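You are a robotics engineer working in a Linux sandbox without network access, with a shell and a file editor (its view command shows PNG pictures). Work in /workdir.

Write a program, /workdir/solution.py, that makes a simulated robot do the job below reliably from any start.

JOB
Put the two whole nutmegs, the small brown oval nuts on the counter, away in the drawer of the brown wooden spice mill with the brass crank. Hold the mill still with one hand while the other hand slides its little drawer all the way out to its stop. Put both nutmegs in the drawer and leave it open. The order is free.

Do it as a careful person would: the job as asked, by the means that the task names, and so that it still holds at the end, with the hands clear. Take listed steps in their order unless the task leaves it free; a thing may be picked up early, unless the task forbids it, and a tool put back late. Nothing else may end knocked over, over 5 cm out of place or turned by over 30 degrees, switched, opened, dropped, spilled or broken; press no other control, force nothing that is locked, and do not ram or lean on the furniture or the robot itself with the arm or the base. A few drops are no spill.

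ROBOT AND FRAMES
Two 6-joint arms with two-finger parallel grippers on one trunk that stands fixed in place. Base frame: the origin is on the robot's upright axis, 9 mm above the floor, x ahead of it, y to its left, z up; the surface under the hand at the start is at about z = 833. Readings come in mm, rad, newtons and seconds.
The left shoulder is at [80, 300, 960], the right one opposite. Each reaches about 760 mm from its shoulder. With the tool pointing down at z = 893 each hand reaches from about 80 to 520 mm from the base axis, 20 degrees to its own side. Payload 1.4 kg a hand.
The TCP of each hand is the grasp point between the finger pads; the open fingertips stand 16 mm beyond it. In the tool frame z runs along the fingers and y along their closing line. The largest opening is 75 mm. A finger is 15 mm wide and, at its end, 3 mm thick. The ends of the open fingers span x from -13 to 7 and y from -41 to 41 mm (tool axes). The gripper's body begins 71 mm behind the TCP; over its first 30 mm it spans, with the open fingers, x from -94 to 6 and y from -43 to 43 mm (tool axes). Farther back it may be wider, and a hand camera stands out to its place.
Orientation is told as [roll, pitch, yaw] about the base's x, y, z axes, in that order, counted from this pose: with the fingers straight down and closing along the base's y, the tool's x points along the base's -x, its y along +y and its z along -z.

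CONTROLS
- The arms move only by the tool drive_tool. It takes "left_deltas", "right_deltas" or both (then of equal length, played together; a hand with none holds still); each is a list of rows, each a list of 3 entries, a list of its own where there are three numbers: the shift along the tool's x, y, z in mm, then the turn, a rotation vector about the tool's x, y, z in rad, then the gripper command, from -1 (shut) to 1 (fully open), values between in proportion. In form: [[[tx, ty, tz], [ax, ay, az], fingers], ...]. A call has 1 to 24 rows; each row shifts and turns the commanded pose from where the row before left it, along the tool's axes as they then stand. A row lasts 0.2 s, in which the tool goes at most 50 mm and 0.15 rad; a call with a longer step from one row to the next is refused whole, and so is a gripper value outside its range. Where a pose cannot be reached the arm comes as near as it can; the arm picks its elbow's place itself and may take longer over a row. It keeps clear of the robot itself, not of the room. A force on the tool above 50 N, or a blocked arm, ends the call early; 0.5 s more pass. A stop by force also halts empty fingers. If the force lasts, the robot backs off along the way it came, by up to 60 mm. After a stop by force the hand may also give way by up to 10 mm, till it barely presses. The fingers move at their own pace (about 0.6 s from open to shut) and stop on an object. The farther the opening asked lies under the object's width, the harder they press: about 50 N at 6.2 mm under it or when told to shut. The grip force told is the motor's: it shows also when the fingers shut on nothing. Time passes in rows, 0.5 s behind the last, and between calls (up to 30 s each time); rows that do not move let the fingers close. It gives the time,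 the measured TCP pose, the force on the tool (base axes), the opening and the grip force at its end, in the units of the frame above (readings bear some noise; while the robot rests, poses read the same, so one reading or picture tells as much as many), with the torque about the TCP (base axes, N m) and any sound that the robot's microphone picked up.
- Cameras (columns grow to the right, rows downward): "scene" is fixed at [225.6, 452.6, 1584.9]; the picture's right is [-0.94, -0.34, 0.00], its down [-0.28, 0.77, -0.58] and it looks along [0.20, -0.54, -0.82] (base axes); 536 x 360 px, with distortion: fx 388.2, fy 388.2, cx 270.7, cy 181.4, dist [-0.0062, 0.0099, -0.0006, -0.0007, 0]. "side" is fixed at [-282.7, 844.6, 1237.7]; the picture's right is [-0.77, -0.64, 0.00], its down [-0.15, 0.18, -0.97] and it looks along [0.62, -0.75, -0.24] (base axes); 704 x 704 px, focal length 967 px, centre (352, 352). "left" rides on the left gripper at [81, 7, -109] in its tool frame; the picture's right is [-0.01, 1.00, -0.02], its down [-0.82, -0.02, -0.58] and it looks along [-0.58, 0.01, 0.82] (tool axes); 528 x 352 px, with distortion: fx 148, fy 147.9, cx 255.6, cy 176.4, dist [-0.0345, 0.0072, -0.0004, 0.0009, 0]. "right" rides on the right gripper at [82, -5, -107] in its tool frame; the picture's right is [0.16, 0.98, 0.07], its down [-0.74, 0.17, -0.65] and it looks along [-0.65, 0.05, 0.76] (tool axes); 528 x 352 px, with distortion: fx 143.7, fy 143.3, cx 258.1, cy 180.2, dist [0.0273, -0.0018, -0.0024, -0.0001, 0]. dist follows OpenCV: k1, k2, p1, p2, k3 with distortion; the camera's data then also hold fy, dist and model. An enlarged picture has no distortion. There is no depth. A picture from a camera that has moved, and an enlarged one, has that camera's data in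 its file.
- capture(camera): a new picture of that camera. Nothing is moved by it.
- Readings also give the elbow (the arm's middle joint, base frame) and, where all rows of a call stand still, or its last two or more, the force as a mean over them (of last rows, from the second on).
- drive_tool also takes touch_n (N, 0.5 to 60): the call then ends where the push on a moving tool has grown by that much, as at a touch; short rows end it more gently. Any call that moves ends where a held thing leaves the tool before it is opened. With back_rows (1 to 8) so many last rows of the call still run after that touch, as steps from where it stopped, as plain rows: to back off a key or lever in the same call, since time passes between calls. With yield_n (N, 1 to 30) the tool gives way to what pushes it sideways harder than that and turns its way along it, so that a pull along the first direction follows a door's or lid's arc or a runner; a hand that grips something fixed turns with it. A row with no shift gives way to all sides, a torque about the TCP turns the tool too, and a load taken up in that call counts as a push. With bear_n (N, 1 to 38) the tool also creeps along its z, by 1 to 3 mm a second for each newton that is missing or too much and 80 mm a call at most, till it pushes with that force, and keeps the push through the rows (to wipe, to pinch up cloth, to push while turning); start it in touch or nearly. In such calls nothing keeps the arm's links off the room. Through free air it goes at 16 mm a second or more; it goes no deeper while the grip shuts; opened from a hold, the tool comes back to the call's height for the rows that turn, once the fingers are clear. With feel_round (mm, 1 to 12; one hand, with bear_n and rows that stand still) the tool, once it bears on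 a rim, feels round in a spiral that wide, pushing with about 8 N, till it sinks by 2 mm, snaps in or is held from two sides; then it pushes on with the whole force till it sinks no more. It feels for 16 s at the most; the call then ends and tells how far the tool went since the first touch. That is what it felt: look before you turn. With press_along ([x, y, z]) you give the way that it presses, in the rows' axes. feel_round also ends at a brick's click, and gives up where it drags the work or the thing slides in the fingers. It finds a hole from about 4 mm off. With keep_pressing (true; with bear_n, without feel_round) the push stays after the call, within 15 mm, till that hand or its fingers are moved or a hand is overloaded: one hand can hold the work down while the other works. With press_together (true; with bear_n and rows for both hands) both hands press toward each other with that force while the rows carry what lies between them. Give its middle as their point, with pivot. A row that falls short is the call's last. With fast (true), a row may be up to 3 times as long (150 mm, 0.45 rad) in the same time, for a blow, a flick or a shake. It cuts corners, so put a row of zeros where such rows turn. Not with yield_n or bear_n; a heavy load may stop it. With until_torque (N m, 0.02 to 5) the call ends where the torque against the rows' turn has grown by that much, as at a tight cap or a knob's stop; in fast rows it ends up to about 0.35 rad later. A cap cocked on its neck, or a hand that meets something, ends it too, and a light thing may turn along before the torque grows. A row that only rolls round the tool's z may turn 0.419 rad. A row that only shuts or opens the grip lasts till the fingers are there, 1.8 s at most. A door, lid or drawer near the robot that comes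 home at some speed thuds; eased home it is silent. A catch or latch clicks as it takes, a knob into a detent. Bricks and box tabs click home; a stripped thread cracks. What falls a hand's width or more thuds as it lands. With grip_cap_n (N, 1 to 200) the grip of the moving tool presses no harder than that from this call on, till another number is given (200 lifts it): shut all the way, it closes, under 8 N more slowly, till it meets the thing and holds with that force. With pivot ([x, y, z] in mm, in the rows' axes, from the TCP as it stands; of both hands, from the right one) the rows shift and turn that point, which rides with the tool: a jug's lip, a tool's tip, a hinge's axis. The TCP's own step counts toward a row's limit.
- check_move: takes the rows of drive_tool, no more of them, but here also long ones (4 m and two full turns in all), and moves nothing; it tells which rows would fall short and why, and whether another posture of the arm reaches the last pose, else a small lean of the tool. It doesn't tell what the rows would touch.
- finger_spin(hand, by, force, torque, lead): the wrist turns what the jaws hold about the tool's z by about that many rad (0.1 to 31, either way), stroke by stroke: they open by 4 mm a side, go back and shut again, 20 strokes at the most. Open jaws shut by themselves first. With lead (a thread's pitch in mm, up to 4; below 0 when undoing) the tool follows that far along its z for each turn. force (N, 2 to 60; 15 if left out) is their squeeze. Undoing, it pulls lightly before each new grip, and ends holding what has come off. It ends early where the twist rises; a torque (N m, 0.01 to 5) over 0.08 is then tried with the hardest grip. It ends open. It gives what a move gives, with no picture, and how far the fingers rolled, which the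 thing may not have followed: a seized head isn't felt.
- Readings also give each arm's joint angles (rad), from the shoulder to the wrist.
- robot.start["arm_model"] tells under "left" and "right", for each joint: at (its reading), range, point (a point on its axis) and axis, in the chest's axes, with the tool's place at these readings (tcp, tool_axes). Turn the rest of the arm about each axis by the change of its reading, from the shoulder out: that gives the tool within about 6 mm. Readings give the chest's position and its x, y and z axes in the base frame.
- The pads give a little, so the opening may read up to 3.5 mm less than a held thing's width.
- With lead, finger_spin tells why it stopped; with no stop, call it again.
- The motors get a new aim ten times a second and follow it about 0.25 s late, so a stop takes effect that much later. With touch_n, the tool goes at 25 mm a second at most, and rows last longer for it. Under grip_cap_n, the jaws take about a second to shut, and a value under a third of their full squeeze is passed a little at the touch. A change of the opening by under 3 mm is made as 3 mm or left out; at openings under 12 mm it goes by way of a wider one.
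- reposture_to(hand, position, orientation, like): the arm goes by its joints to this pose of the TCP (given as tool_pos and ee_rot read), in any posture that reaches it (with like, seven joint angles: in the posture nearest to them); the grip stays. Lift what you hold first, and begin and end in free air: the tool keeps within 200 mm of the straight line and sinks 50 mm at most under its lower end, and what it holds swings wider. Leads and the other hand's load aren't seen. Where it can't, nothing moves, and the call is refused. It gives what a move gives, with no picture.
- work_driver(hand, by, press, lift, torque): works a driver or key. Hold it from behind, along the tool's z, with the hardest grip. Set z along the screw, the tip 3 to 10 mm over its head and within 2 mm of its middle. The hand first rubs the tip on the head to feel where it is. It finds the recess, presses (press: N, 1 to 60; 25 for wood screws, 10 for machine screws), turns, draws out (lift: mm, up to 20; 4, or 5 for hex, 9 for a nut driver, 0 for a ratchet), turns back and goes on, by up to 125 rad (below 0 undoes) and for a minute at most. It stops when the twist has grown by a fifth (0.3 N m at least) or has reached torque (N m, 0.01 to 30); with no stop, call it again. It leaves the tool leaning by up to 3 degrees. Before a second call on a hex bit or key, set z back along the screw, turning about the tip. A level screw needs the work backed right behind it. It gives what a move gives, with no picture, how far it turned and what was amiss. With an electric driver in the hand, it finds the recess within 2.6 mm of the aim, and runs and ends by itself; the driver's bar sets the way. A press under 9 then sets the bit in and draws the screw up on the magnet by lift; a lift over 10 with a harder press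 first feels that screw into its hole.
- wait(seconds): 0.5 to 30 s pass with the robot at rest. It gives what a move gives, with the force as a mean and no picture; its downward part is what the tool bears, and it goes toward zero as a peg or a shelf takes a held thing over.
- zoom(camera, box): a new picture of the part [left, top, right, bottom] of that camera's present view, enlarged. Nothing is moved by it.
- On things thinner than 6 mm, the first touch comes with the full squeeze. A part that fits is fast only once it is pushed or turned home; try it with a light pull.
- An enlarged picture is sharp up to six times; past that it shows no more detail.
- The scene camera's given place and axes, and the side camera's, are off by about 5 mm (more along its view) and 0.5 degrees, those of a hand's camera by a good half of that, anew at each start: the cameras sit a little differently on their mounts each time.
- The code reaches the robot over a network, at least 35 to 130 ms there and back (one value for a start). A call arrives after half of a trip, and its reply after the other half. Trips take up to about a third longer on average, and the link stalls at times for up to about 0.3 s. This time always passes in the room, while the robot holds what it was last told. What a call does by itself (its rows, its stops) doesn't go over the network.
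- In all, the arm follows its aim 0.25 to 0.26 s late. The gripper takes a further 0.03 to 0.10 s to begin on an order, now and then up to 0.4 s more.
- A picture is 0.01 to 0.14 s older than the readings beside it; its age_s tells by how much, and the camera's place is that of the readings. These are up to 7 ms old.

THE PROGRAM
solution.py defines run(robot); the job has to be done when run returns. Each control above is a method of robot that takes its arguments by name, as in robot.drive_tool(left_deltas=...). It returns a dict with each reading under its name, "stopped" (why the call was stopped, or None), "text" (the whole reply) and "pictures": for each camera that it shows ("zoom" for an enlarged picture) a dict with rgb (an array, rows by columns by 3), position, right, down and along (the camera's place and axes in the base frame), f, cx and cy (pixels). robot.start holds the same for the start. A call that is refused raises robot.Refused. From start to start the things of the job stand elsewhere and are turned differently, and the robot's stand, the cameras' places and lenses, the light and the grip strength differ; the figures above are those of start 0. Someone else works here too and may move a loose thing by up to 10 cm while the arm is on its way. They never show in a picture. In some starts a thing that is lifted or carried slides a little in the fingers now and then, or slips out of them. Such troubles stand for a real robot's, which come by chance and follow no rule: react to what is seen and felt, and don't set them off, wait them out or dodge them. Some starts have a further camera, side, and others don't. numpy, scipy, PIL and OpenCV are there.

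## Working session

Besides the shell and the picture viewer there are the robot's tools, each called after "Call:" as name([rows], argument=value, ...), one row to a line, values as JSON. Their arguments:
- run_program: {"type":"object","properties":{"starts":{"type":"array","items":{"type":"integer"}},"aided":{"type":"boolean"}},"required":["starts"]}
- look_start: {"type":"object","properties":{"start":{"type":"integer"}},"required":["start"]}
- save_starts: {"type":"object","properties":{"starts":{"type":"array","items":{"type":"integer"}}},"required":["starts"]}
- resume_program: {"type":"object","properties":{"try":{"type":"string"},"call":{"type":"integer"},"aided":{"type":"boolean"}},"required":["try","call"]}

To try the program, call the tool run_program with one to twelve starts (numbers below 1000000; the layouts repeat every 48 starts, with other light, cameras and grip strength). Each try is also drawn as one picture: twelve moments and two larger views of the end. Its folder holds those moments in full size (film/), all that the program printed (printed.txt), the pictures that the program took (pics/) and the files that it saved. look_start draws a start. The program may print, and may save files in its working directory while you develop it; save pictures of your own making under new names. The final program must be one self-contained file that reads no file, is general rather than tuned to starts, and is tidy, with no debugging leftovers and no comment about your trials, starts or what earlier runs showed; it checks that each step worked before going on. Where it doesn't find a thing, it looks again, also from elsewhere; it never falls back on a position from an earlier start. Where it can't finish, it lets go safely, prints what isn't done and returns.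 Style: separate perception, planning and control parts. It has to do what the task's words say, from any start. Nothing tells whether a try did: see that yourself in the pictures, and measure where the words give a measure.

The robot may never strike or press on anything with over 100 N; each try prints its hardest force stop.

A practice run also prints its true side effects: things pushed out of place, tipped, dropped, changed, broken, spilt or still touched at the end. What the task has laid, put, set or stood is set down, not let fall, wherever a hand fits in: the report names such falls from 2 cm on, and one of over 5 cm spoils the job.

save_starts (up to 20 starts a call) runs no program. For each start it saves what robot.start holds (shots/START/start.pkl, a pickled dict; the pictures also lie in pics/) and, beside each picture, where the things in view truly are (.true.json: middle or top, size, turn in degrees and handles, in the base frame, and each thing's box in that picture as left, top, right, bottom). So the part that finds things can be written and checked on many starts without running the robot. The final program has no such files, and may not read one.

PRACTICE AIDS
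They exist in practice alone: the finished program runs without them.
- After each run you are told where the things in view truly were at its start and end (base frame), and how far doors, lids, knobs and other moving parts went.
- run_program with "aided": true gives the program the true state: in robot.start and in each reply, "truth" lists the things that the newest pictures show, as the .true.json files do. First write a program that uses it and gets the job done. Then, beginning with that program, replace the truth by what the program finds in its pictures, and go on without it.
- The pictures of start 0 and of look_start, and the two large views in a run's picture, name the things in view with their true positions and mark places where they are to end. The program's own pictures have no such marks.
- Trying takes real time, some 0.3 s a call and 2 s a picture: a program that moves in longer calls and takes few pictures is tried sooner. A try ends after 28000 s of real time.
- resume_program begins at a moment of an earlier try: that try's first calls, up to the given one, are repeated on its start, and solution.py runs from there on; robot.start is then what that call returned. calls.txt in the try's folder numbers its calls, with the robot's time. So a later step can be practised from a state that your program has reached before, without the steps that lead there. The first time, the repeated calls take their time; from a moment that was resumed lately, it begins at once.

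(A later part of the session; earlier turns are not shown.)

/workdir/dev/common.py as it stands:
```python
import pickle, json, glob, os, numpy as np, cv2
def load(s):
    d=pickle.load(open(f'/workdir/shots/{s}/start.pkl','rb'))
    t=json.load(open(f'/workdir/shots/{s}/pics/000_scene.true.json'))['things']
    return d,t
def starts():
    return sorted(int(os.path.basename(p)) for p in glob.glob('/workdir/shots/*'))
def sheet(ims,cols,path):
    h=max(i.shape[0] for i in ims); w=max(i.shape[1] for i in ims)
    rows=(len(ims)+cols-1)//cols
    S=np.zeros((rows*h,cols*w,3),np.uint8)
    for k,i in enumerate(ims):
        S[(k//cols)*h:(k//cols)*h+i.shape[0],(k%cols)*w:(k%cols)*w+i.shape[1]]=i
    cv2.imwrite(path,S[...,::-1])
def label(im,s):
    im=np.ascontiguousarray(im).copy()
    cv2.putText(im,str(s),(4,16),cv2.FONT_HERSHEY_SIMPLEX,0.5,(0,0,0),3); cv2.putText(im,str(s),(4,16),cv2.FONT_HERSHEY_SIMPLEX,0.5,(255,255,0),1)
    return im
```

```bash
cd /workdir/dev; cat >> common.py <<'E'
def truth(t):
    m=[o for o in t if o['name']=='spice mill'][0]
    nuts=[o for o in t if o['name']=='nutmeg']
    ang=np.radians(m['yaw']-90)
    return dict(c=np.array(m['centre'][:2]),z=m['foot_top_z'][0],s=m['size'][0]/120,ang=ang,size=m['size'],nuts=[np.array(n['centre']) for n in nuts],nutyaw=[n['yaw'] for n in nuts],nutsize=[n['size'] for n in nuts])
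E
cat > a.py <<'E'
from common import *
for s in starts():
    d,t=load(s); T=truth(t)
    dl=np.hypot(*(T['c']-[60,300])); dr=np.hypot(*(T['c']-[60,-300]))
    dw=[o for o in t if o['name']=='spice mill drawer' and 'now' in o]
    ck=[o for o in t if o['name']=='spice mill crank']
    print(s,T['c'],T['z'],T['size'],'ang',int((np.degrees(T['ang'])+180)%360-180),'dL %d dR %d'%(dl,dr),[n[:2].astype(int).tolist() for n in T['nuts']], dw[0]['now'] if dw else None, ck[0]['now'] if ck else None, 'side' in d['pictures'], round(T['size'][0]/(T['z']+9),4))
ims=[label(load(s)[0]['pictures']['scene']['rgb'],s) for s in starts()]
sheet(ims[20:32],3,'/workdir/pics/sc3.png');sheet(ims[32:48],4,'/workdir/pics/sc4.png')
E
python3 a.py
```

```text
0 [ 495. -110.] 833.0 [120.0, 120.0, 142.0] ang 74 dL 597 dR 474 [[544, 32], [487, 114]] 0.0 0.0 True 0.1425
1 [555. -78.] 876.0 [125.0, 125.0, 148.0] ang -173 dL 622 dR 542 [[633, 220], [544, 229]] 0.0 0.0 True 0.1412
2 [517. -65.] 863.0 [123.0, 123.0, 145.0] ang 74 dL 584 dR 513 [[586, 168], [469, 84]] 0.0 0.0 True 0.1411
3 [384. 638.] 973.0 [139.0, 139.0, 164.0] ang -7 dL 468 dR 992 [[273, 847], [144, 639]] 0.0 0.0 True 0.1415
4 [582. -93.] 854.0 [123.0, 123.0, 146.0] ang -45 dL 653 dR 561 [[648, 62], [558, 45]] None 0.0 False 0.1425
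5 [ 555. -105.] 944.0 [135.0, 135.0, 160.0] ang -133 dL 639 dR 532 [[632, 253], [592, 158]] 0.0 0.0 True 0.1417
6 [460. 305.] 970.0 [139.0, 139.0, 164.0] ang 45 dL 400 dR 725 [[551, 463], [488, 566]] 0.0 0.0 True 0.142
7 [ 463. -188.] 855.0 [121.0, 121.0, 144.0] ang 174 dL 632 dR 418 [[512, 45], [602, 37]] 0.0 0.0 True 0.14
8 [ 510. -202.] 878.0 [125.0, 125.0, 148.0] ang -16 dL 674 dR 460 [[639, 10], [436, 85]] 0.0 0.0 True 0.1409
9 [ 296. -609.] 945.0 [134.0, 134.0, 159.0] ang -95 dL 939 dR 388 [[611, -541], [557, -366]] 0.0 0.0 True 0.1405
10 [ 403. -232.] 890.0 [126.0, 126.0, 150.0] ang 2 dL 632 dR 349 [[581, 71], [412, 66]] 0.0 0.0 True 0.1402
11 [ 333. -549.] 975.0 [139.0, 139.0, 165.0] ang -8 dL 891 dR 369 [[601, -454], [524, -307]] 0.0 0.0 True 0.1413
12 [580. 272.] 950.0 [135.0, 135.0, 160.0] ang -114 dL 520 dR 773 [[477, 432], [489, 502]] 0.0 None True 0.1408
13 [ 478. -299.] 979.0 [139.0, 139.0, 165.0] ang -11 dL 730 dR 418 [[581, 80], [599, 47]] 0.0 0.0 True 0.1407
14 [300. 711.] 979.0 [138.0, 138.0, 163.0] ang -76 dL 475 dR 1039 [[48, 649], [175, 738]] 0.0 None True 0.1397
15 [ 586. -189.] 881.0 [126.0, 126.0, 150.0] ang -30 dL 718 dR 537 [[573, 54], [420, 0]] 0.0 0.0 True 0.1416
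16 [ 626. -137.] 952.0 [134.0, 134.0, 159.0] ang 132 dL 715 dR 589 [[696, 136], [530, 64]] 0.0 0.0 True 0.1394
17 [ 451. -265.] 889.0 [126.0, 126.0, 149.0] ang 38 dL 687 dR 392 [[561, 125], [497, -15]] 0.0 0.0 True 0.1403
18 [527. 442.] 977.0 [140.0, 140.0, 166.0] ang -98 dL 488 dR 876 [[367, 742], [380, 589]] 0.0 None True 0.142
19 [ 639. -360.] 964.0 [137.0, 137.0, 162.0] ang 129 dL 877 dR 582 [[694, 9], [519, -148]] 0.0 0.0 True 0.1408
20 [367. 598.] 970.0 [137.0, 137.0, 162.0] ang 88 dL 427 dR 949 [[363, 809], [170, 609]] 0.0 0.0 True 0.1399
21 [505. -41.] 871.0 [125.0, 125.0, 148.0] ang -35 dL 560 dR 514 [[663, -14], [459, 135]] 0.0 0.0 True 0.142
22 [559. -53.] 854.0 [121.0, 121.0, 144.0] ang 99 dL 611 dR 556 [[523, 97], [510, 128]] 0.0 0.0 True 0.1402
23 [434. -83.] 938.0 [134.0, 134.0, 159.0] ang 34 dL 535 dR 432 [[586, 153], [590, 69]] 0.0 0.0 True 0.1415
24 [ 630. -275.] 956.0 [137.0, 137.0, 162.0] ang -180 dL 809 dR 570 [[655, 264], [503, -16]] 0.0 0.0 True 0.142
25 [ 509. -106.] 860.0 [123.0, 123.0, 145.0] ang -92 dL 605 dR 489 [[615, 175], [535, 65]] 0.0 0.0 True 0.1415
26 [ 477. -184.] 875.0 [124.0, 124.0, 147.0] ang 30 dL 638 dR 432 [[599, 66], [437, 65]] 0.0 0.0 True 0.1403
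27 [540. 330.] 958.0 [136.0, 136.0, 161.0] ang -149 dL 480 dR 792 [[368, 567], [439, 592]] 0.0 0.0 True 0.1406
28 [458. 493.] 973.0 [139.0, 139.0, 165.0] ang 11 dL 442 dR 887 [[412, 704], [263, 781]] 0.0 0.0 True 0.1415
29 [ 522. -154.] 888.0 [125.0, 125.0, 148.0] ang 126 dL 647 dR 484 [[704, 129], [436, 230]] 0.0 0.0 True 0.1394
30 [ 444. -155.] 852.0 [121.0, 121.0, 143.0] ang -3 dL 595 dR 410 [[506, 219], [534, 1]] 0.0 0.0 True 0.1405
31 [609. -76.] 875.0 [125.0, 125.0, 148.0] ang -55 dL 665 dR 592 [[673, 117], [605, 109]] 0.0 None True 0.1414
32 [ 451. -199.] 875.0 [124.0, 124.0, 146.0] ang 54 dL 633 dR 403 [[470, -44], [529, 3]] 0.0 0.0 True 0.1403
33 [514. -78.] 982.0 [139.0, 139.0, 165.0] ang 89 dL 590 dR 505 [[674, 66], [590, 225]] 0.0 0.0 True 0.1403
34 [585. -80.] 852.0 [121.0, 121.0, 144.0] ang 17 dL 648 dR 569 [[477, 91], [398, -27]] 0.0 0.0 True 0.1405
35 [ 453. -233.] 848.0 [120.0, 120.0, 142.0] ang -174 dL 662 dR 398 [[511, 165], [448, 34]] 0.0 0.0 True 0.14
36 [477. -60.] 863.0 [122.0, 122.0, 145.0] ang 107 dL 550 dR 481 [[647, 32], [620, -40]] 0.0 0.0 True 0.1399
37 [ 245. -686.] 969.0 [137.0, 137.0, 162.0] ang -151 dL 1003 dR 428 [[475, -587], [562, -472]] 0.0 0.0 True 0.1401
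38 [ 543. -388.] 947.0 [136.0, 136.0, 161.0] ang 10 dL 840 dR 490 [[592, -125], [616, -232]] 0.0 0.0 True 0.1423
39 [ 653. -109.] 983.0 [139.0, 139.0, 165.0] ang 164 dL 720 dR 623 [[816, 228], [688, 188]] 0.0 -0.0 True 0.1401
40 [371. 733.] 979.0 [139.0, 139.0, 165.0] ang -147 dL 533 dR 1078 [[63, 808], [74, 655]] 0.0 None True 0.1407
41 [520. 473.] 965.0 [138.0, 138.0, 163.0] ang -52 dL 491 dR 899 [[279, 619], [306, 658]] 0.0 0.0 True 0.1417
42 [ 433. -160.] 863.0 [124.0, 124.0, 146.0] ang 136 dL 592 dR 398 [[536, 70], [454, 16]] 0.0 0.0 True 0.1422
43 [458. 638.] 951.0 [136.0, 136.0, 161.0] ang -162 dL 522 dR 1018 [[58, 832], [81, 665]] 0.0 0.0 True 0.1417
44 [ 618. -141.] 942.0 [135.0, 135.0, 160.0] ang -149 dL 711 dR 580 [[553, 212], [585, 238]] 0.0 0.0 True 0.142
45 [ 618. -177.] 965.0 [136.0, 136.0, 161.0] ang 143 dL 734 dR 571 [[708, 194], [654, 13]] 0.0 0.0 True 0.1396
46 [ 585. -161.] 878.0 [124.0, 124.0, 147.0] ang -142 dL 698 dR 543 [[598, 13], [510, 39]] 0.0 0.0 True 0.1398
47 [ 535. -521.] 949.0 [136.0, 136.0, 161.0] ang -26 dL 948 dR 523 [[602, -365], [542, -261]] 0.0 0.0 True 0.142
48 [ 495. -110.] 833.0 [120.0, 120.0, 142.0] ang 74 dL 597 dR 474 [[544, 32], [487, 114]] 0.0 0.0 True 0.1425
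49 [555. -78.] 876.0 [125.0, 125.0, 148.0] ang -173 dL 622 dR 542 [[633, 220], [544, 229]] 0.0 0.0 True 0.1412
50 [517. -65.] 863.0 [123.0, 123.0, 145.0] ang 74 dL 584 dR 513 [[586, 168], [469, 84]] 0.0 0.0 True 0.1411
51 [384. 638.] 973.0 [139.0, 139.0, 164.0] ang -7 dL 468 dR 992 [[273, 847], [144, 639]] 0.0 0.0 True 0.1415
62 [300. 711.] 979.0 [138.0, 138.0, 163.0] ang -76 dL 475 dR 1039 [[48, 649], [175, 738]] 0.0 None True 0.1397
96 [ 495. -110.] 833.0 [120.0, 120.0, 142.0] ang 74 dL 597 dR 474 [[544, 32], [487, 114]] 0.0 0.0 True 0.1425
99 [384. 638.] 973.0 [139.0, 139.0, 164.0] ang -7 dL 468 dR 992 [[273, 847], [144, 639]] None 0.0 True 0.1415
110 [300. 711.] 979.0 [138.0, 138.0, 163.0] ang -76 dL 475 dR 1039 [[48, 649], [175, 738]] 0.0 None True 0.1397
```

View /workdir/pics/sc3.png

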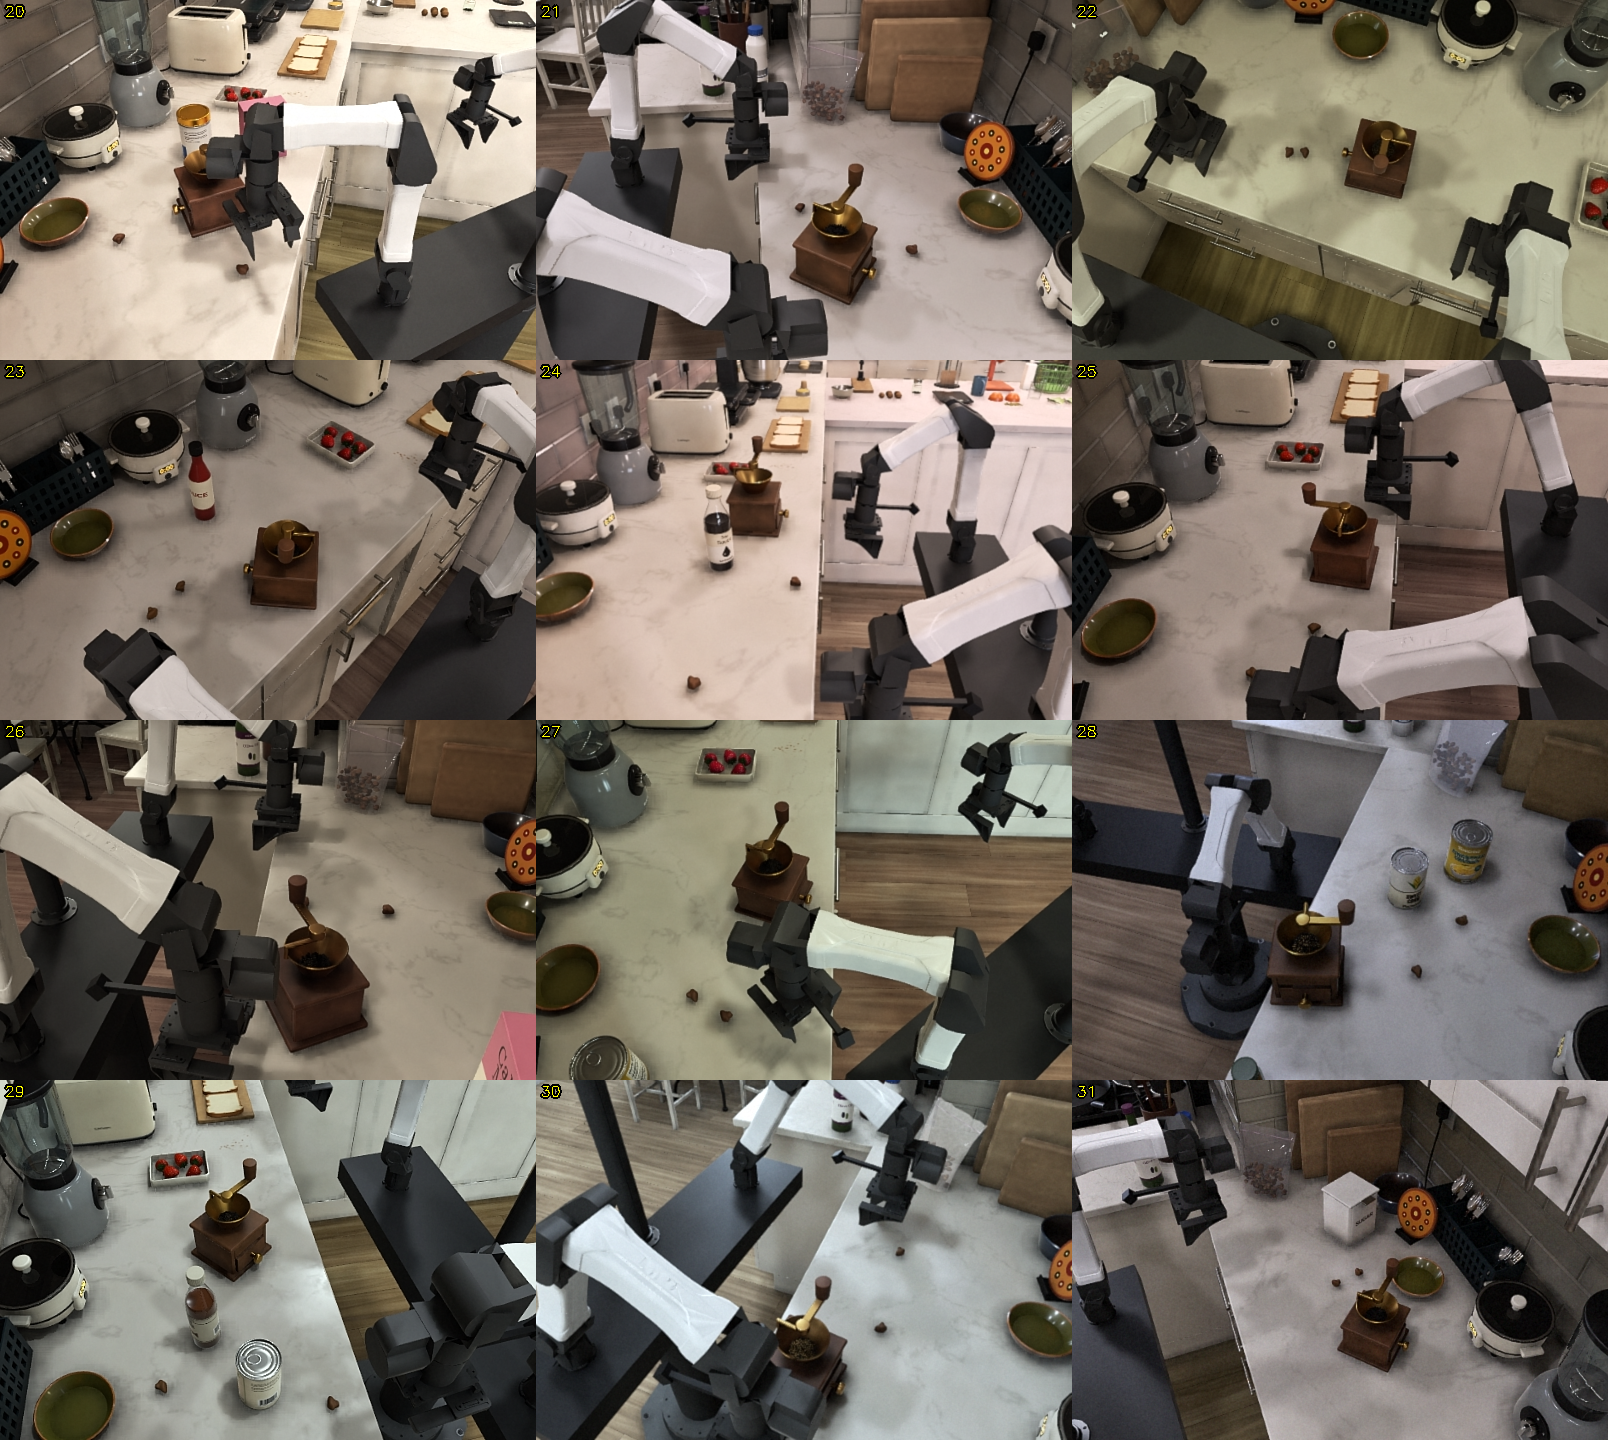

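View /workdir/pics/sc4.png

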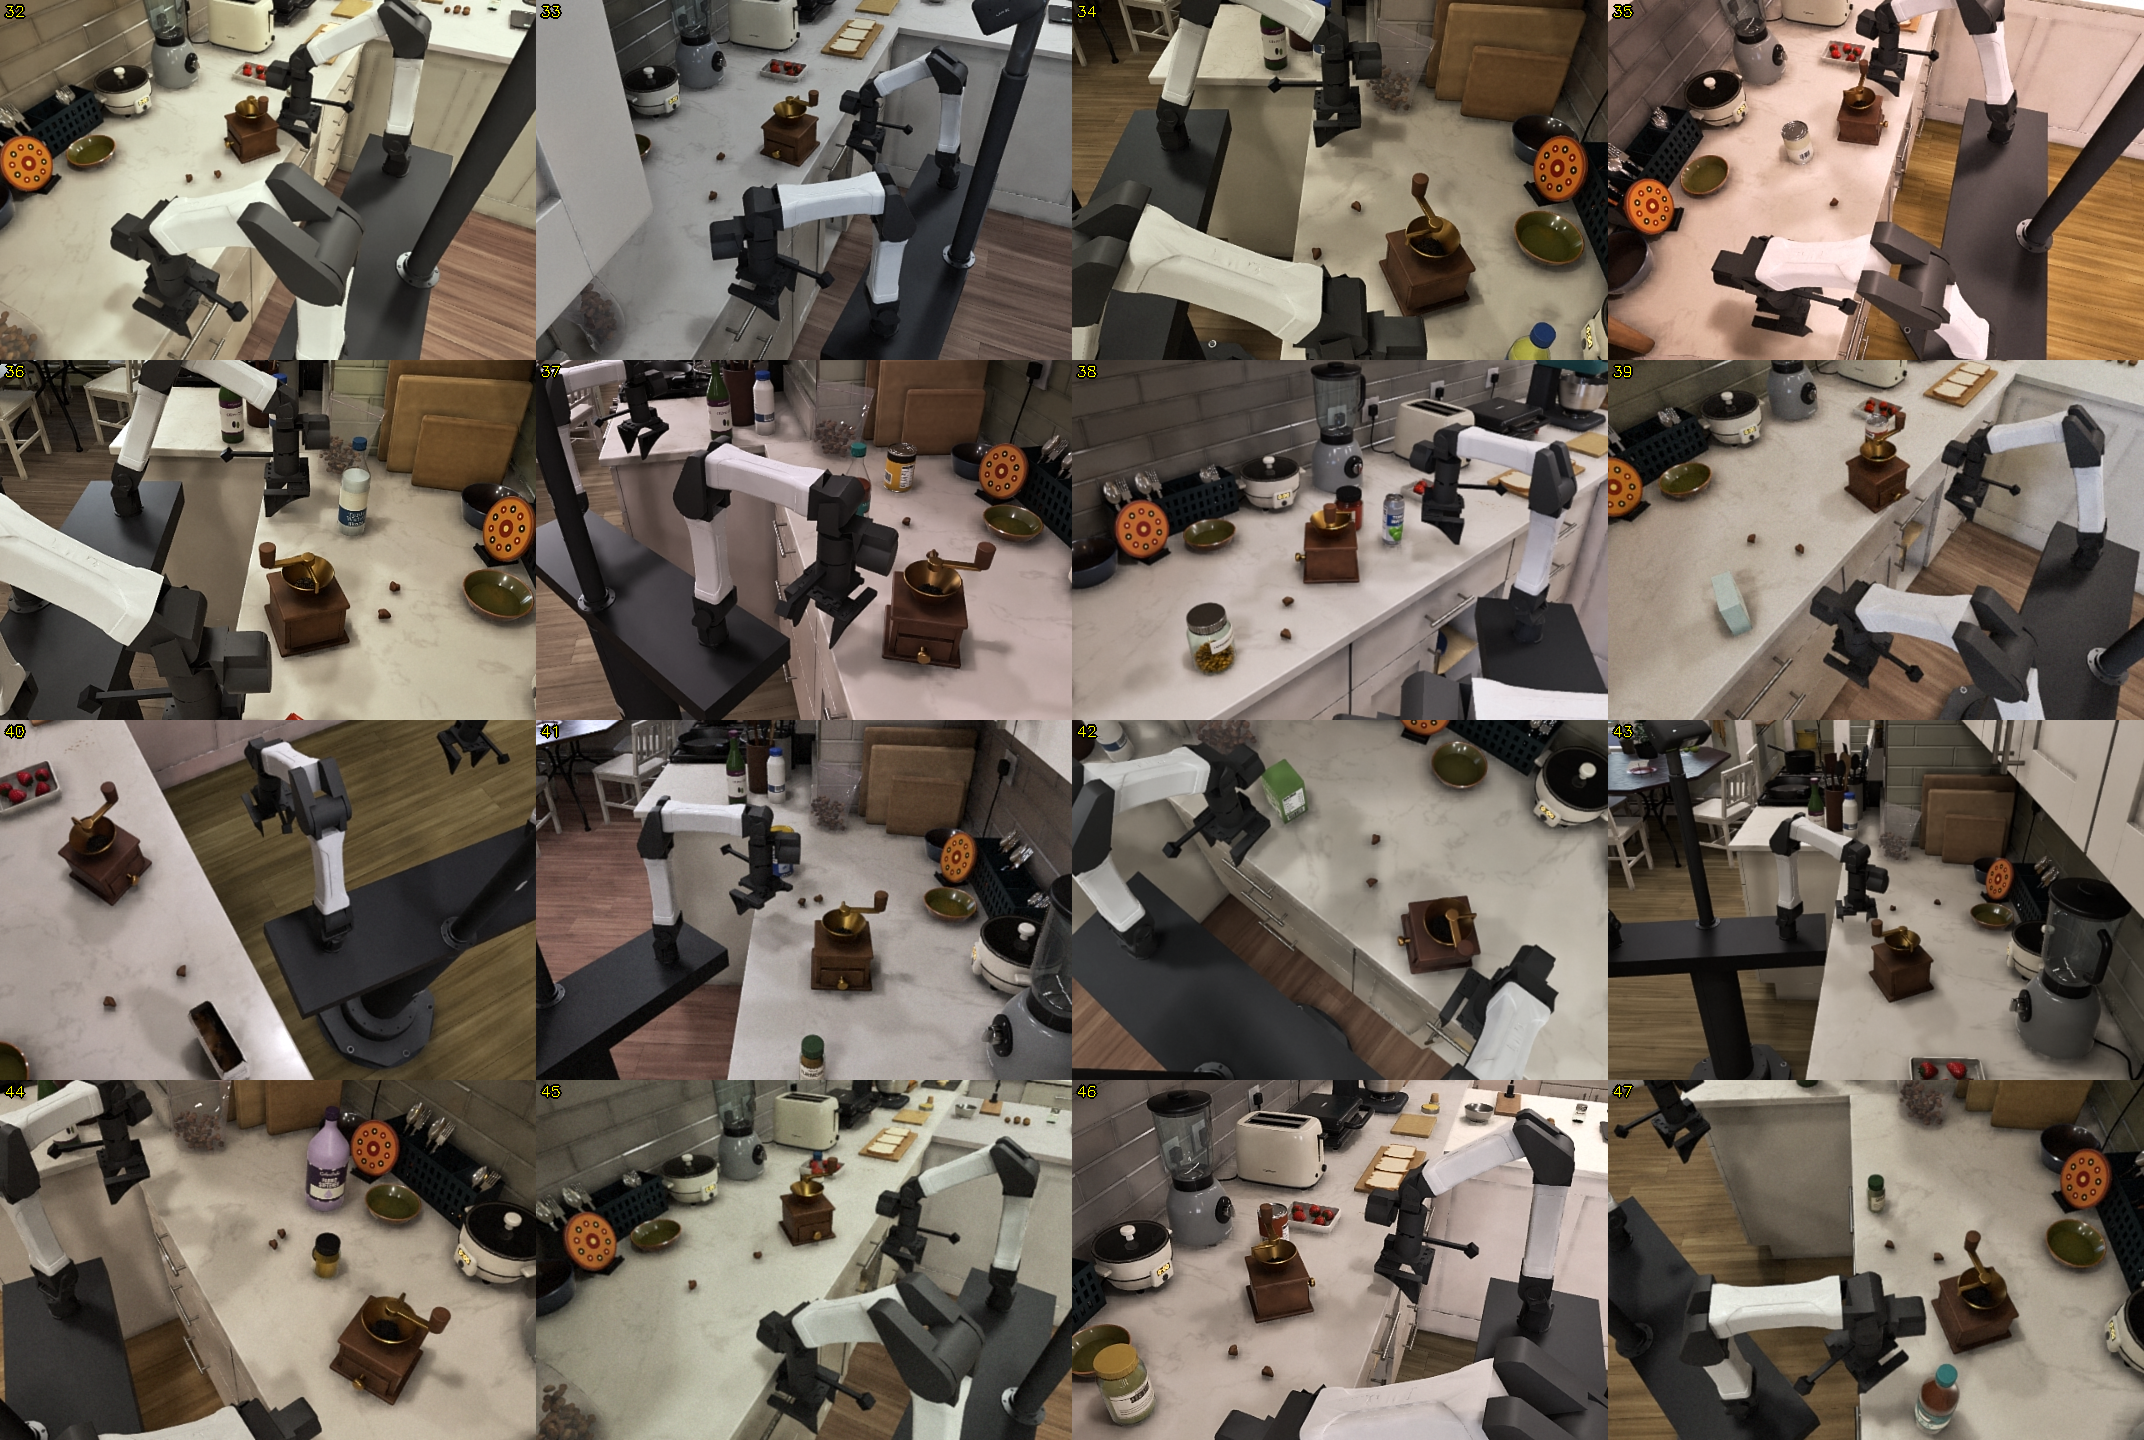

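```bash
cd /workdir; cat > solution.py <<'E'
import numpy as np, pickle
def proj(p,P):
    d=np.asarray(P,float)-p['position']
    return np.array([p['cx']+p['f']*(d@p['right'])/(d@p['along']),p['cy']+p['f']*(d@p['down'])/(d@p['along'])]), d@p['along']
def run(robot):
    s=robot.start
    print(s.keys())
    T=s['truth']
    T=T['things'] if isinstance(T,dict) else T
    m=[o for o in T if o['name']=='spice mill'][0]
    out=[]
    for c in ('scene','side'):
        if c in s['pictures']:
            p=s['pictures'][c]
            uv,z=proj(p,np.array(m['centre'])+[0,0,20])
            r=p['f']*125/z*m['size'][0]/120
            try:
                R=robot.zoom(camera=c,box=[int(uv[0]-r),int(uv[1]-r),int(uv[0]+r),int(uv[1]+r)])
                print(R['text'],{k:(v if k!='rgb' else v.shape) for k,v in R['pictures']['zoom'].items()},list(R.keys()))
                out.append((c,R))
            except robot.Refused as e: print('refused',e)
    n=[o for o in T if o['name']=='nutmeg'][0]
    p=s['pictures']['scene']; uv,z=proj(p,n['centre'])
    R=robot.zoom(camera='scene',box=[int(uv[0]-40),int(uv[1]-20),int(uv[0]+40),int(uv[1]+20)])
    print(R['text'],{k:(v if k!='rgb' else v.shape) for k,v in R['pictures']['zoom'].items()})
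    pickle.dump(out,open('z.pkl','wb'))
E
```

```text
(no output)
```

Call:
run_program(starts=[0,37,6,21], aided=true)

```text
start 0: the program ran to its end; ended at 0 s after 3 calls; force stops 0; side effects: none; picture: runs/004_start0/film.png
truly, at the start (base frame, mm): spice mill middle [495.0, -110.0, 903.0], turned 164.0 degrees; spice mill drawer middle [501.0, -92.0, 858.0], slid to 0.0 (shut 0.0, open 64.0); nutmeg middle [544.0, 32.0, 842.0], turned -157.0 degrees; spice mill drawer top [497.0, -105.0, 849.0], turned 164.0 degrees; nutmeg middle [487.0, 114.0, 842.0], turned 153.0 degrees; bag of nuts middle [500.0, 463.0, 926.0], turned -41.0 degrees; bottle of fabric softener middle [588.0, 230.0, 948.0], turned 162.0 degrees; bottle of sesame oil middle [630.0, -258.0, 906.0], turned 63.0 degrees; spice mill crank middle [451.0, -97.0, 996.0], turned to 0.0 degrees (shut 0.0, open 360.0); wide drawer cabinet top drawer middle [560.0, 249.0, 688.0], slid to 0.0 (shut 0.0, open 479.0); open-bay cabinet drawer middle [568.0, -347.0, 688.0], slid to 0.0 (shut 0.0, open 479.0); strawberry middle [556.0, -548.0, 850.0], turned -159.0 degrees; strawberry middle [542.0, -592.0, 850.0], turned 71.0 degrees; strawberry middle [604.0, -548.0, 851.0], turned -23.0 degrees; berry dish middle [587.0, -571.0, 844.0], turned 1.0 degrees; strawberry middle [584.0, -595.0, 851.0], turned 119.0 degrees
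truly, at the end (base frame, mm): spice mill middle [495.0, -110.0, 903.0], turned 164.0 degrees; spice mill drawer middle [501.0, -92.0, 858.0], slid to 0.0 (shut 0.0, open 64.0); nutmeg middle [544.0, 32.0, 842.0], turned -157.0 degrees; spice mill drawer top [497.0, -105.0, 849.0], turned 164.0 degrees; nutmeg middle [487.0, 114.0, 842.0], turned 153.0 degrees; bag of nuts middle [500.0, 463.0, 926.0], turned -41.0 degrees; bottle of fabric softener middle [588.0, 230.0, 948.0], turned 162.0 degrees; bottle of sesame oil middle [630.0, -258.0, 906.0], turned 63.0 degrees; spice mill crank middle [451.0, -97.0, 996.0], turned to 0.0 degrees (shut 0.0, open 360.0); wide drawer cabinet top drawer middle [560.0, 249.0, 688.0], slid to 0.0 (shut 0.0, open 479.0); open-bay cabinet drawer middle [568.0, -347.0, 688.0], slid to 0.0 (shut 0.0, open 479.0); strawberry middle [556.0, -548.0, 850.0], turned -159.0 degrees; strawberry middle [542.0, -592.0, 850.0], turned 71.0 degrees; strawberry middle [604.0, -548.0, 851.0], turned -23.0 degrees; berry dish middle [587.0, -571.0, 844.0], turned 1.0 degrees; strawberry middle [584.0, -595.0, 851.0], turned 119.0 degrees
truly, parts that move: spice mill drawer slides from 0 (shut) to 64 (open) mm: 0 at the start, 0 to 0 on the way, 0 at the end; spice mill crank turns from 0 (shut) to 360 (open) degrees: 0 at the start, 0 to 0 on the way, 0 at the end; wide drawer cabinet top drawer slides from 0 (shut) to 479 (open) mm: 0 at the start, 0 to 0 on the way, 0 at the end; open-bay cabinet drawer slides from 0 (shut) to 479 (open) mm: 0 at the start, 0 to 0 on the way, 0 at the end
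dict_keys(['stopped', 'text', 't', 'left_tool_pos', 'left_ee_rot', 'left_contact_force', 'left_moment', 'left_width', 'left_grip_force', 'left_joint angles', 'left_elbow', 'right_tool_pos', 'right_ee_rot', 'right_contact_force', 'right_moment', 'right_width', 'right_grip_force', 'right_joint angles', 'right_elbow', 'chest position', 'chest axes', 'truth', 'pictures', 'arm_model'])
3.31 times; it has an f, cx and cy of its own {'position': array([ 225.6,  452.6, 1584.9]), 'right': array([-0.9403, -0.3403,  0.    ]), 'down': array([-0.2783,  0.769 , -0.5755]), 'along': array([ 0.1958, -0.5412, -0.8178]), 'f': 1283.7, 'cx': 359.4, 'cy': 361.8, 'age_s': 0.1, 'rgb': (357, 536, 3)} ['stopped', 'text', '3.31 times; it has an f, cx and cy of its own', 'truth', 'pictures']
3.71 times; it has an f, cx and cy of its own {'position': array([-282.7,  844.6, 1237.7]), 'right': array([-0.7676, -0.6409,  0.    ]), 'down': array([-0.1511,  0.181 , -0.9718]), 'along': array([ 0.6229, -0.746 , -0.2358]), 'f': 3583.4, 'cx': 311.2, 'cy': 311.2, 'age_s': 0.107, 'rgb': (704, 704, 3)} ['stopped', 'text', '3.71 times; it has an f, cx and cy of its own', 'truth', 'pictures']
6.70 times; it has an f, cx and cy of its own {'position': array([ 225.6,  452.6, 1584.9]), 'right': array([-0.9403, -0.3403,  0.    ]), 'down': array([-0.2783,  0.769 , -0.5755]), 'along': array([ 0.1958, -0.5412, -0.8178]), 'f': 2600.1, 'cx': 721.5, 'cy': 134.1, 'age_s': 0.109, 'rgb': (357, 536, 3)}

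start 37: the program ran to its end; ended at 0 s after 3 calls; force stops 0; side effects: none; picture: runs/004_start37/film.png
truly, at the start (base frame, mm): spice mill middle [245.0, -686.0, 1050.0], turned -61.0 degrees; spice mill drawer middle [226.0, -697.0, 998.0], slid to 0.0 (shut 0.0, open 74.0); nutmeg middle [475.0, -587.0, 980.0], turned 149.0 degrees; nutmeg middle [562.0, -472.0, 980.0], turned 13.0 degrees; spice mill crank middle [270.0, -732.0, 1157.0], turned to 0.0 degrees (shut 0.0, open 360.0); olive oil bottle middle [633.0, 290.0, 1111.0], turned -129.0 degrees; bottle of iced tea middle [410.0, -414.0, 1093.0], turned 9.0 degrees; open-bay cabinet drawer middle [263.0, -847.0, 804.0], slid to 0.0 (shut 0.0, open 548.0)
truly, at the end (base frame, mm): spice mill middle [245.0, -686.0, 1050.0], turned -61.0 degrees; spice mill drawer middle [226.0, -697.0, 998.0], slid to 0.0 (shut 0.0, open 74.0); nutmeg middle [475.0, -587.0, 980.0], turned 149.0 degrees; nutmeg middle [562.0, -472.0, 980.0], turned 13.0 degrees; spice mill crank middle [270.0, -732.0, 1157.0], turned to 0.0 degrees (shut 0.0, open 360.0); olive oil bottle middle [633.0, 290.0, 1111.0], turned -129.0 degrees; bottle of iced tea middle [410.0, -414.0, 1093.0], turned 9.0 degrees; open-bay cabinet drawer middle [263.0, -847.0, 804.0], slid to 0.0 (shut 0.0, open 548.0)
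truly, parts that move: spice mill drawer slides from 0 (shut) to 74 (open) mm: 0 at the start, 0 to 0 on the way, 0 at the end; spice mill crank turns from 0 (shut) to 360 (open) degrees: 0 at the start, 0 to 0 on the way, 0 at the end; open-bay cabinet drawer slides from 0 (shut) to 548 (open) mm: 0 at the start, 0 to 0 on the way, 0 at the end
dict_keys(['stopped', 'text', 't', 'left_tool_pos', 'left_ee_rot', 'left_contact_force', 'left_moment', 'left_width', 'left_grip_force', 'left_joint angles', 'left_elbow', 'right_tool_pos', 'right_ee_rot', 'right_contact_force', 'right_moment', 'right_width', 'right_grip_force', 'right_joint angles', 'right_elbow', 'chest position', 'chest axes', 'truth', 'pictures', 'arm_model'])
2.10 times; it has an f, cx and cy of its own {'position': array([-372.4, -920.1, 1621.9]), 'right': array([ 0.6535, -0.7569,  0.    ]), 'down': array([-0.4297, -0.3711, -0.8232]), 'along': array([ 0.6231,  0.538 , -0.5678]), 'f': 1008.7, 'cx': -14.5, 'cy': 50.7, 'age_s': 0.066, 'rgb': (357, 536, 3)} ['stopped', 'text', '2.10 times; it has an f, cx and cy of its own', 'truth', 'pictures']
3.71 times; it has an f, cx and cy of its own {'position': array([ -449. , -1824.2,  1665.3]), 'right': array([ 0.8794, -0.4761,  0.    ]), 'down': array([-0.1653, -0.3052, -0.9378]), 'along': array([ 0.4465,  0.8247, -0.3471]), 'f': 3583.4, 'cx': 185.3, 'cy': 116.7, 'age_s': 0.096, 'rgb': (704, 704, 3)} ['stopped', 'text', '3.71 times; it has an f, cx and cy of its own', 'truth', 'pictures']
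6.56 times; it has an f, cx and cy of its own {'position': array([-372.4, -920.1, 1621.9]), 'right': array([ 0.6535, -0.7569,  0.    ]), 'down': array([-0.4297, -0.3711, -0.8232]), 'along': array([ 0.6231,  0.538 , -0.5678]), 'f': 3143.4, 'cx': -622.1, 'cy': 64.5, 'age_s': 0.12, 'rgb': (357, 536, 3)}

start 6: the program ran to its end; ended at 0 s after 3 calls; force stops 0; side effects: none; picture: runs/004_start6/film.png
truly, at the start (base frame, mm): spice mill middle [460.0, 305.0, 1052.0], turned 135.0 degrees; spice mill drawer middle [476.0, 320.0, 1000.0], slid to 0.0 (shut 0.0, open 75.0); nutmeg middle [551.0, 463.0, 981.0], turned 62.0 degrees; nutmeg middle [488.0, 566.0, 981.0], turned 148.0 degrees; spice mill crank middle [423.0, 342.0, 1160.0], turned to 0.0 degrees (shut 0.0, open 360.0); wide drawer cabinet top drawer middle [352.0, 733.0, 802.0], slid to 0.0 (shut 0.0, open 555.0); bag of nuts middle [129.0, 862.0, 1078.0], turned 3.0 degrees
truly, at the end (base frame, mm): spice mill middle [460.0, 305.0, 1052.0], turned 135.0 degrees; spice mill drawer middle [476.0, 320.0, 1000.0], slid to 0.0 (shut 0.0, open 75.0); nutmeg middle [551.0, 463.0, 981.0], turned 62.0 degrees; nutmeg middle [488.0, 566.0, 981.0], turned 148.0 degrees; spice mill crank middle [423.0, 342.0, 1160.0], turned to 0.0 degrees (shut 0.0, open 360.0); wide drawer cabinet top drawer middle [352.0, 733.0, 802.0], slid to 0.0 (shut 0.0, open 555.0); bag of nuts middle [129.0, 862.0, 1078.0], turned 3.0 degrees
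truly, parts that move: spice mill drawer slides from 0 (shut) to 75 (open) mm: 0 at the start, 0 to 0 on the way, 0 at the end; spice mill crank turns from 0 (shut) to 360 (open) degrees: 0 at the start, 0 to 0 on the way, 0 at the end; wide drawer cabinet top drawer slides from 0 (shut) to 555 (open) mm: 0 at the start, 0 to 0 on the way, 0 at the end
dict_keys(['stopped', 'text', 't', 'left_tool_pos', 'left_ee_rot', 'left_contact_force', 'left_moment', 'left_width', 'left_grip_force', 'left_joint angles', 'left_elbow', 'right_tool_pos', 'right_ee_rot', 'right_contact_force', 'right_moment', 'right_width', 'right_grip_force', 'right_joint angles', 'right_elbow', 'chest position', 'chest axes', 'truth', 'pictures', 'arm_model'])
2.67 times; it has an f, cx and cy of its own {'position': array([1059. , -379.8, 1540.3]), 'right': array([0.724 , 0.6898, 0.    ]), 'down': array([ 0.2673, -0.2805, -0.9219]), 'along': array([-0.6359,  0.6674, -0.3874]), 'f': 1256.6, 'cx': 220.9, 'cy': 80.8, 'age_s': 0.036, 'rgb': (357, 536, 3)} ['stopped', 'text', '2.67 times; it has an f, cx and cy of its own', 'truth', 'pictures']
4.40 times; it has an f, cx and cy of its own {'position': array([1679.5, -803.8, 1702.8]), 'right': array([0.5884, 0.8086, 0.    ]), 'down': array([ 0.3079, -0.2241, -0.9246]), 'along': array([-0.7477,  0.544 , -0.3808]), 'f': 4255.3, 'cx': -79.2, 'cy': 453.2, 'age_s': 0.083, 'rgb': (704, 704, 3)} ['stopped', 'text', '4.40 times; it has an f, cx and cy of its own', 'truth', 'pictures']
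6.66 times; it has an f, cx and cy of its own {'position': array([1059. , -379.8, 1540.3]), 'right': array([0.724 , 0.6898, 0.    ]), 'down': array([ 0.2673, -0.2805, -0.9219]), 'along': array([-0.6359,  0.6674, -0.3874]), 'f': 3130.3, 'cx': -336.9, 'cy': -228.8, 'age_s': 0.09, 'rgb': (357, 536, 3)}

start 21: the program ran to its end; ended at 0 s after 3 calls; force stops 0; side effects: none; picture: runs/004_start21/film.png
truly, at the start (base frame, mm): spice mill middle [505.0, -41.0, 945.0], turned 55.0 degrees; spice mill drawer middle [521.0, -53.0, 898.0], slid to 0.0 (shut 0.0, open 67.0); nutmeg middle [663.0, -14.0, 881.0], turned 164.0 degrees; spice mill drawer top [510.0, -45.0, 888.0], turned 55.0 degrees; nutmeg middle [459.0, 135.0, 881.0], turned 48.0 degrees; can of chickpeas middle [541.0, 285.0, 924.0], turned -170.0 degrees; box of chamomile middle [569.0, -348.0, 928.0], turned 52.0 degrees; bag of nuts middle [569.0, 548.0, 968.0], turned -42.0 degrees; open-bay cabinet drawer middle [631.0, -299.0, 720.0], slid to 0.0 (shut 0.0, open 501.0); wide drawer cabinet top drawer middle [631.0, 324.0, 720.0], slid to 0.0 (shut 0.0, open 501.0); strawberry middle [617.0, -509.0, 889.0], turned -160.0 degrees; strawberry middle [601.0, -556.0, 889.0], turned 70.0 degrees; spice mill crank middle [533.0, -2.0, 1042.0], turned to 0.0 degrees (shut 0.0, open 360.0); berry dish middle [649.0, -534.0, 883.0], turned 0.0 degrees; strawberry middle [667.0, -510.0, 890.0], turned -24.0 degrees; strawberry middle [645.0, -559.0, 890.0], turned 118.0 degrees
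truly, at the end (base frame, mm): spice mill middle [505.0, -41.0, 945.0], turned 55.0 degrees; spice mill drawer middle [521.0, -53.0, 898.0], slid to 0.0 (shut 0.0, open 67.0); nutmeg middle [663.0, -14.0, 881.0], turned 164.0 degrees; spice mill drawer top [510.0, -45.0, 888.0], turned 55.0 degrees; nutmeg middle [459.0, 135.0, 881.0], turned 48.0 degrees; can of chickpeas middle [541.0, 285.0, 924.0], turned -170.0 degrees; box of chamomile middle [569.0, -348.0, 928.0], turned 52.0 degrees; bag of nuts middle [569.0, 548.0, 968.0], turned -42.0 degrees; open-bay cabinet drawer middle [631.0, -299.0, 720.0], slid to 0.0 (shut 0.0, open 501.0); wide drawer cabinet top drawer middle [631.0, 324.0, 720.0], slid to 0.0 (shut 0.0, open 501.0); strawberry middle [617.0, -509.0, 889.0], turned -160.0 degrees; strawberry middle [601.0, -556.0, 889.0], turned 70.0 degrees; spice mill crank middle [533.0, -2.0, 1042.0], turned to 0.0 degrees (shut 0.0, open 360.0); berry dish middle [649.0, -534.0, 883.0], turned 0.0 degrees; strawberry middle [667.0, -510.0, 890.0], turned -24.0 degrees; strawberry middle [645.0, -559.0, 890.0], turned 118.0 degrees
truly, parts that move: spice mill drawer slides from 0 (shut) to 67 (open) mm: 0 at the start, 0 to 0 on the way, 0 at the end; open-bay cabinet drawer slides from 0 (shut) to 501 (open) mm: 0 at the start, 0 to 0 on the way, 0 at the end; wide drawer cabinet top drawer slides from 0 (shut) to 501 (open) mm: 0 at the start, 0 to 0 on the way, 0 at the end; spice mill crank turns from 0 (shut) to 360 (open) degrees: 0 at the start, 0 to 0 on the way, 0 at the end
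dict_keys(['stopped', 'text', 't', 'left_tool_pos', 'left_ee_rot', 'left_contact_force', 'left_moment', 'left_width', 'left_grip_force', 'left_joint angles', 'left_elbow', 'right_tool_pos', 'right_ee_rot', 'right_contact_force', 'right_moment', 'right_width', 'right_grip_force', 'right_joint angles', 'right_elbow', 'chest position', 'chest axes', 'truth', 'pictures', 'arm_model'])
2.45 times; it has an f, cx and cy of its own {'position': array([ 384.4, -621.7, 1544.7]), 'right': array([ 0.995, -0.1  ,  0.   ]), 'down': array([-0.0618, -0.6147, -0.7863]), 'along': array([ 0.0787,  0.7824, -0.6178]), 'f': 1127.6, 'cx': 183.4, 'cy': 54.1, 'age_s': 0.037, 'rgb': (357, 536, 3)} ['stopped', 'text', '2.45 times; it has an f, cx and cy of its own', 'truth', 'pictures']
4.35 times; it has an f, cx and cy of its own {'position': array([  -28.6, -1426.5,  1442.2]), 'right': array([ 0.9467, -0.3221,  0.    ]), 'down': array([-0.0949, -0.279 , -0.9556]), 'along': array([ 0.3078,  0.9047, -0.2947]), 'f': 4202.8, 'cx': 195.6, 'cy': 304.2, 'age_s': 0.02, 'rgb': (704, 704, 3)} ['stopped', 'text', '4.35 times; it has an f, cx and cy of its own', 'truth', 'pictures']
6.71 times; it has an f, cx and cy of its own {'position': array([ 384.4, -621.7, 1544.7]), 'right': array([ 0.995, -0.1  ,  0.   ]), 'down': array([-0.0618, -0.6147, -0.7863]), 'along': array([ 0.0787,  0.7824, -0.6178]), 'f': 3088.4, 'cx': -466.0, 'cy': -262.5, 'age_s': 0.023, 'rgb': (357, 536, 3)}
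```

```bash
cd /workdir/dev; ls ../runs/004_start0 ../runs/004_start0/pics ../runs/004_start0/film; cat ../runs/004_start0/calls.txt; cat > a.py <<'E'
from common import *
ims=[]
for s in (37,6,21):
    o=pickle.load(open(f'../runs/004_start{s}/z.pkl','rb'))
    ims.append(o[1][1]['pictures']['zoom']['rgb'])
o=pickle.load(open(f'../runs/004_start0/z.pkl','rb'))
ims.append(cv2.resize(o[0][1]['pictures']['zoom']['rgb'][:,90:447],(704,704),interpolation=cv2.INTER_CUBIC))
ims=[(255*(i/255.)**0.7).astype(np.uint8) for i in ims]
sheet(ims,2,'../pics/z.png')
E
python3 a.py
```

```text
../runs/004_start0:
calls.txt
film
film.png
pics
printed.txt
solution.py
z.pkl

../runs/004_start0/film:
00_0s.png
01_0s.png
02_0s.png
03_0s.png
04_0s.png
05_0s.png
06_0s.png
07_0s.png
08_0s.png
09_0s.png
10_0s.png
11_0s.png

../runs/004_start0/pics:
000_left.json
000_left.png
000_right.json
000_right.png
000_scene.json
000_scene.png
000_side.json
000_side.png
001_zoom.json
001_zoom.png
002_zoom.json
002_zoom.png
003_zoom.json
003_zoom.png
1 0.1 s zoom
2 0.2 s zoom
3 0.3 s zoom
```

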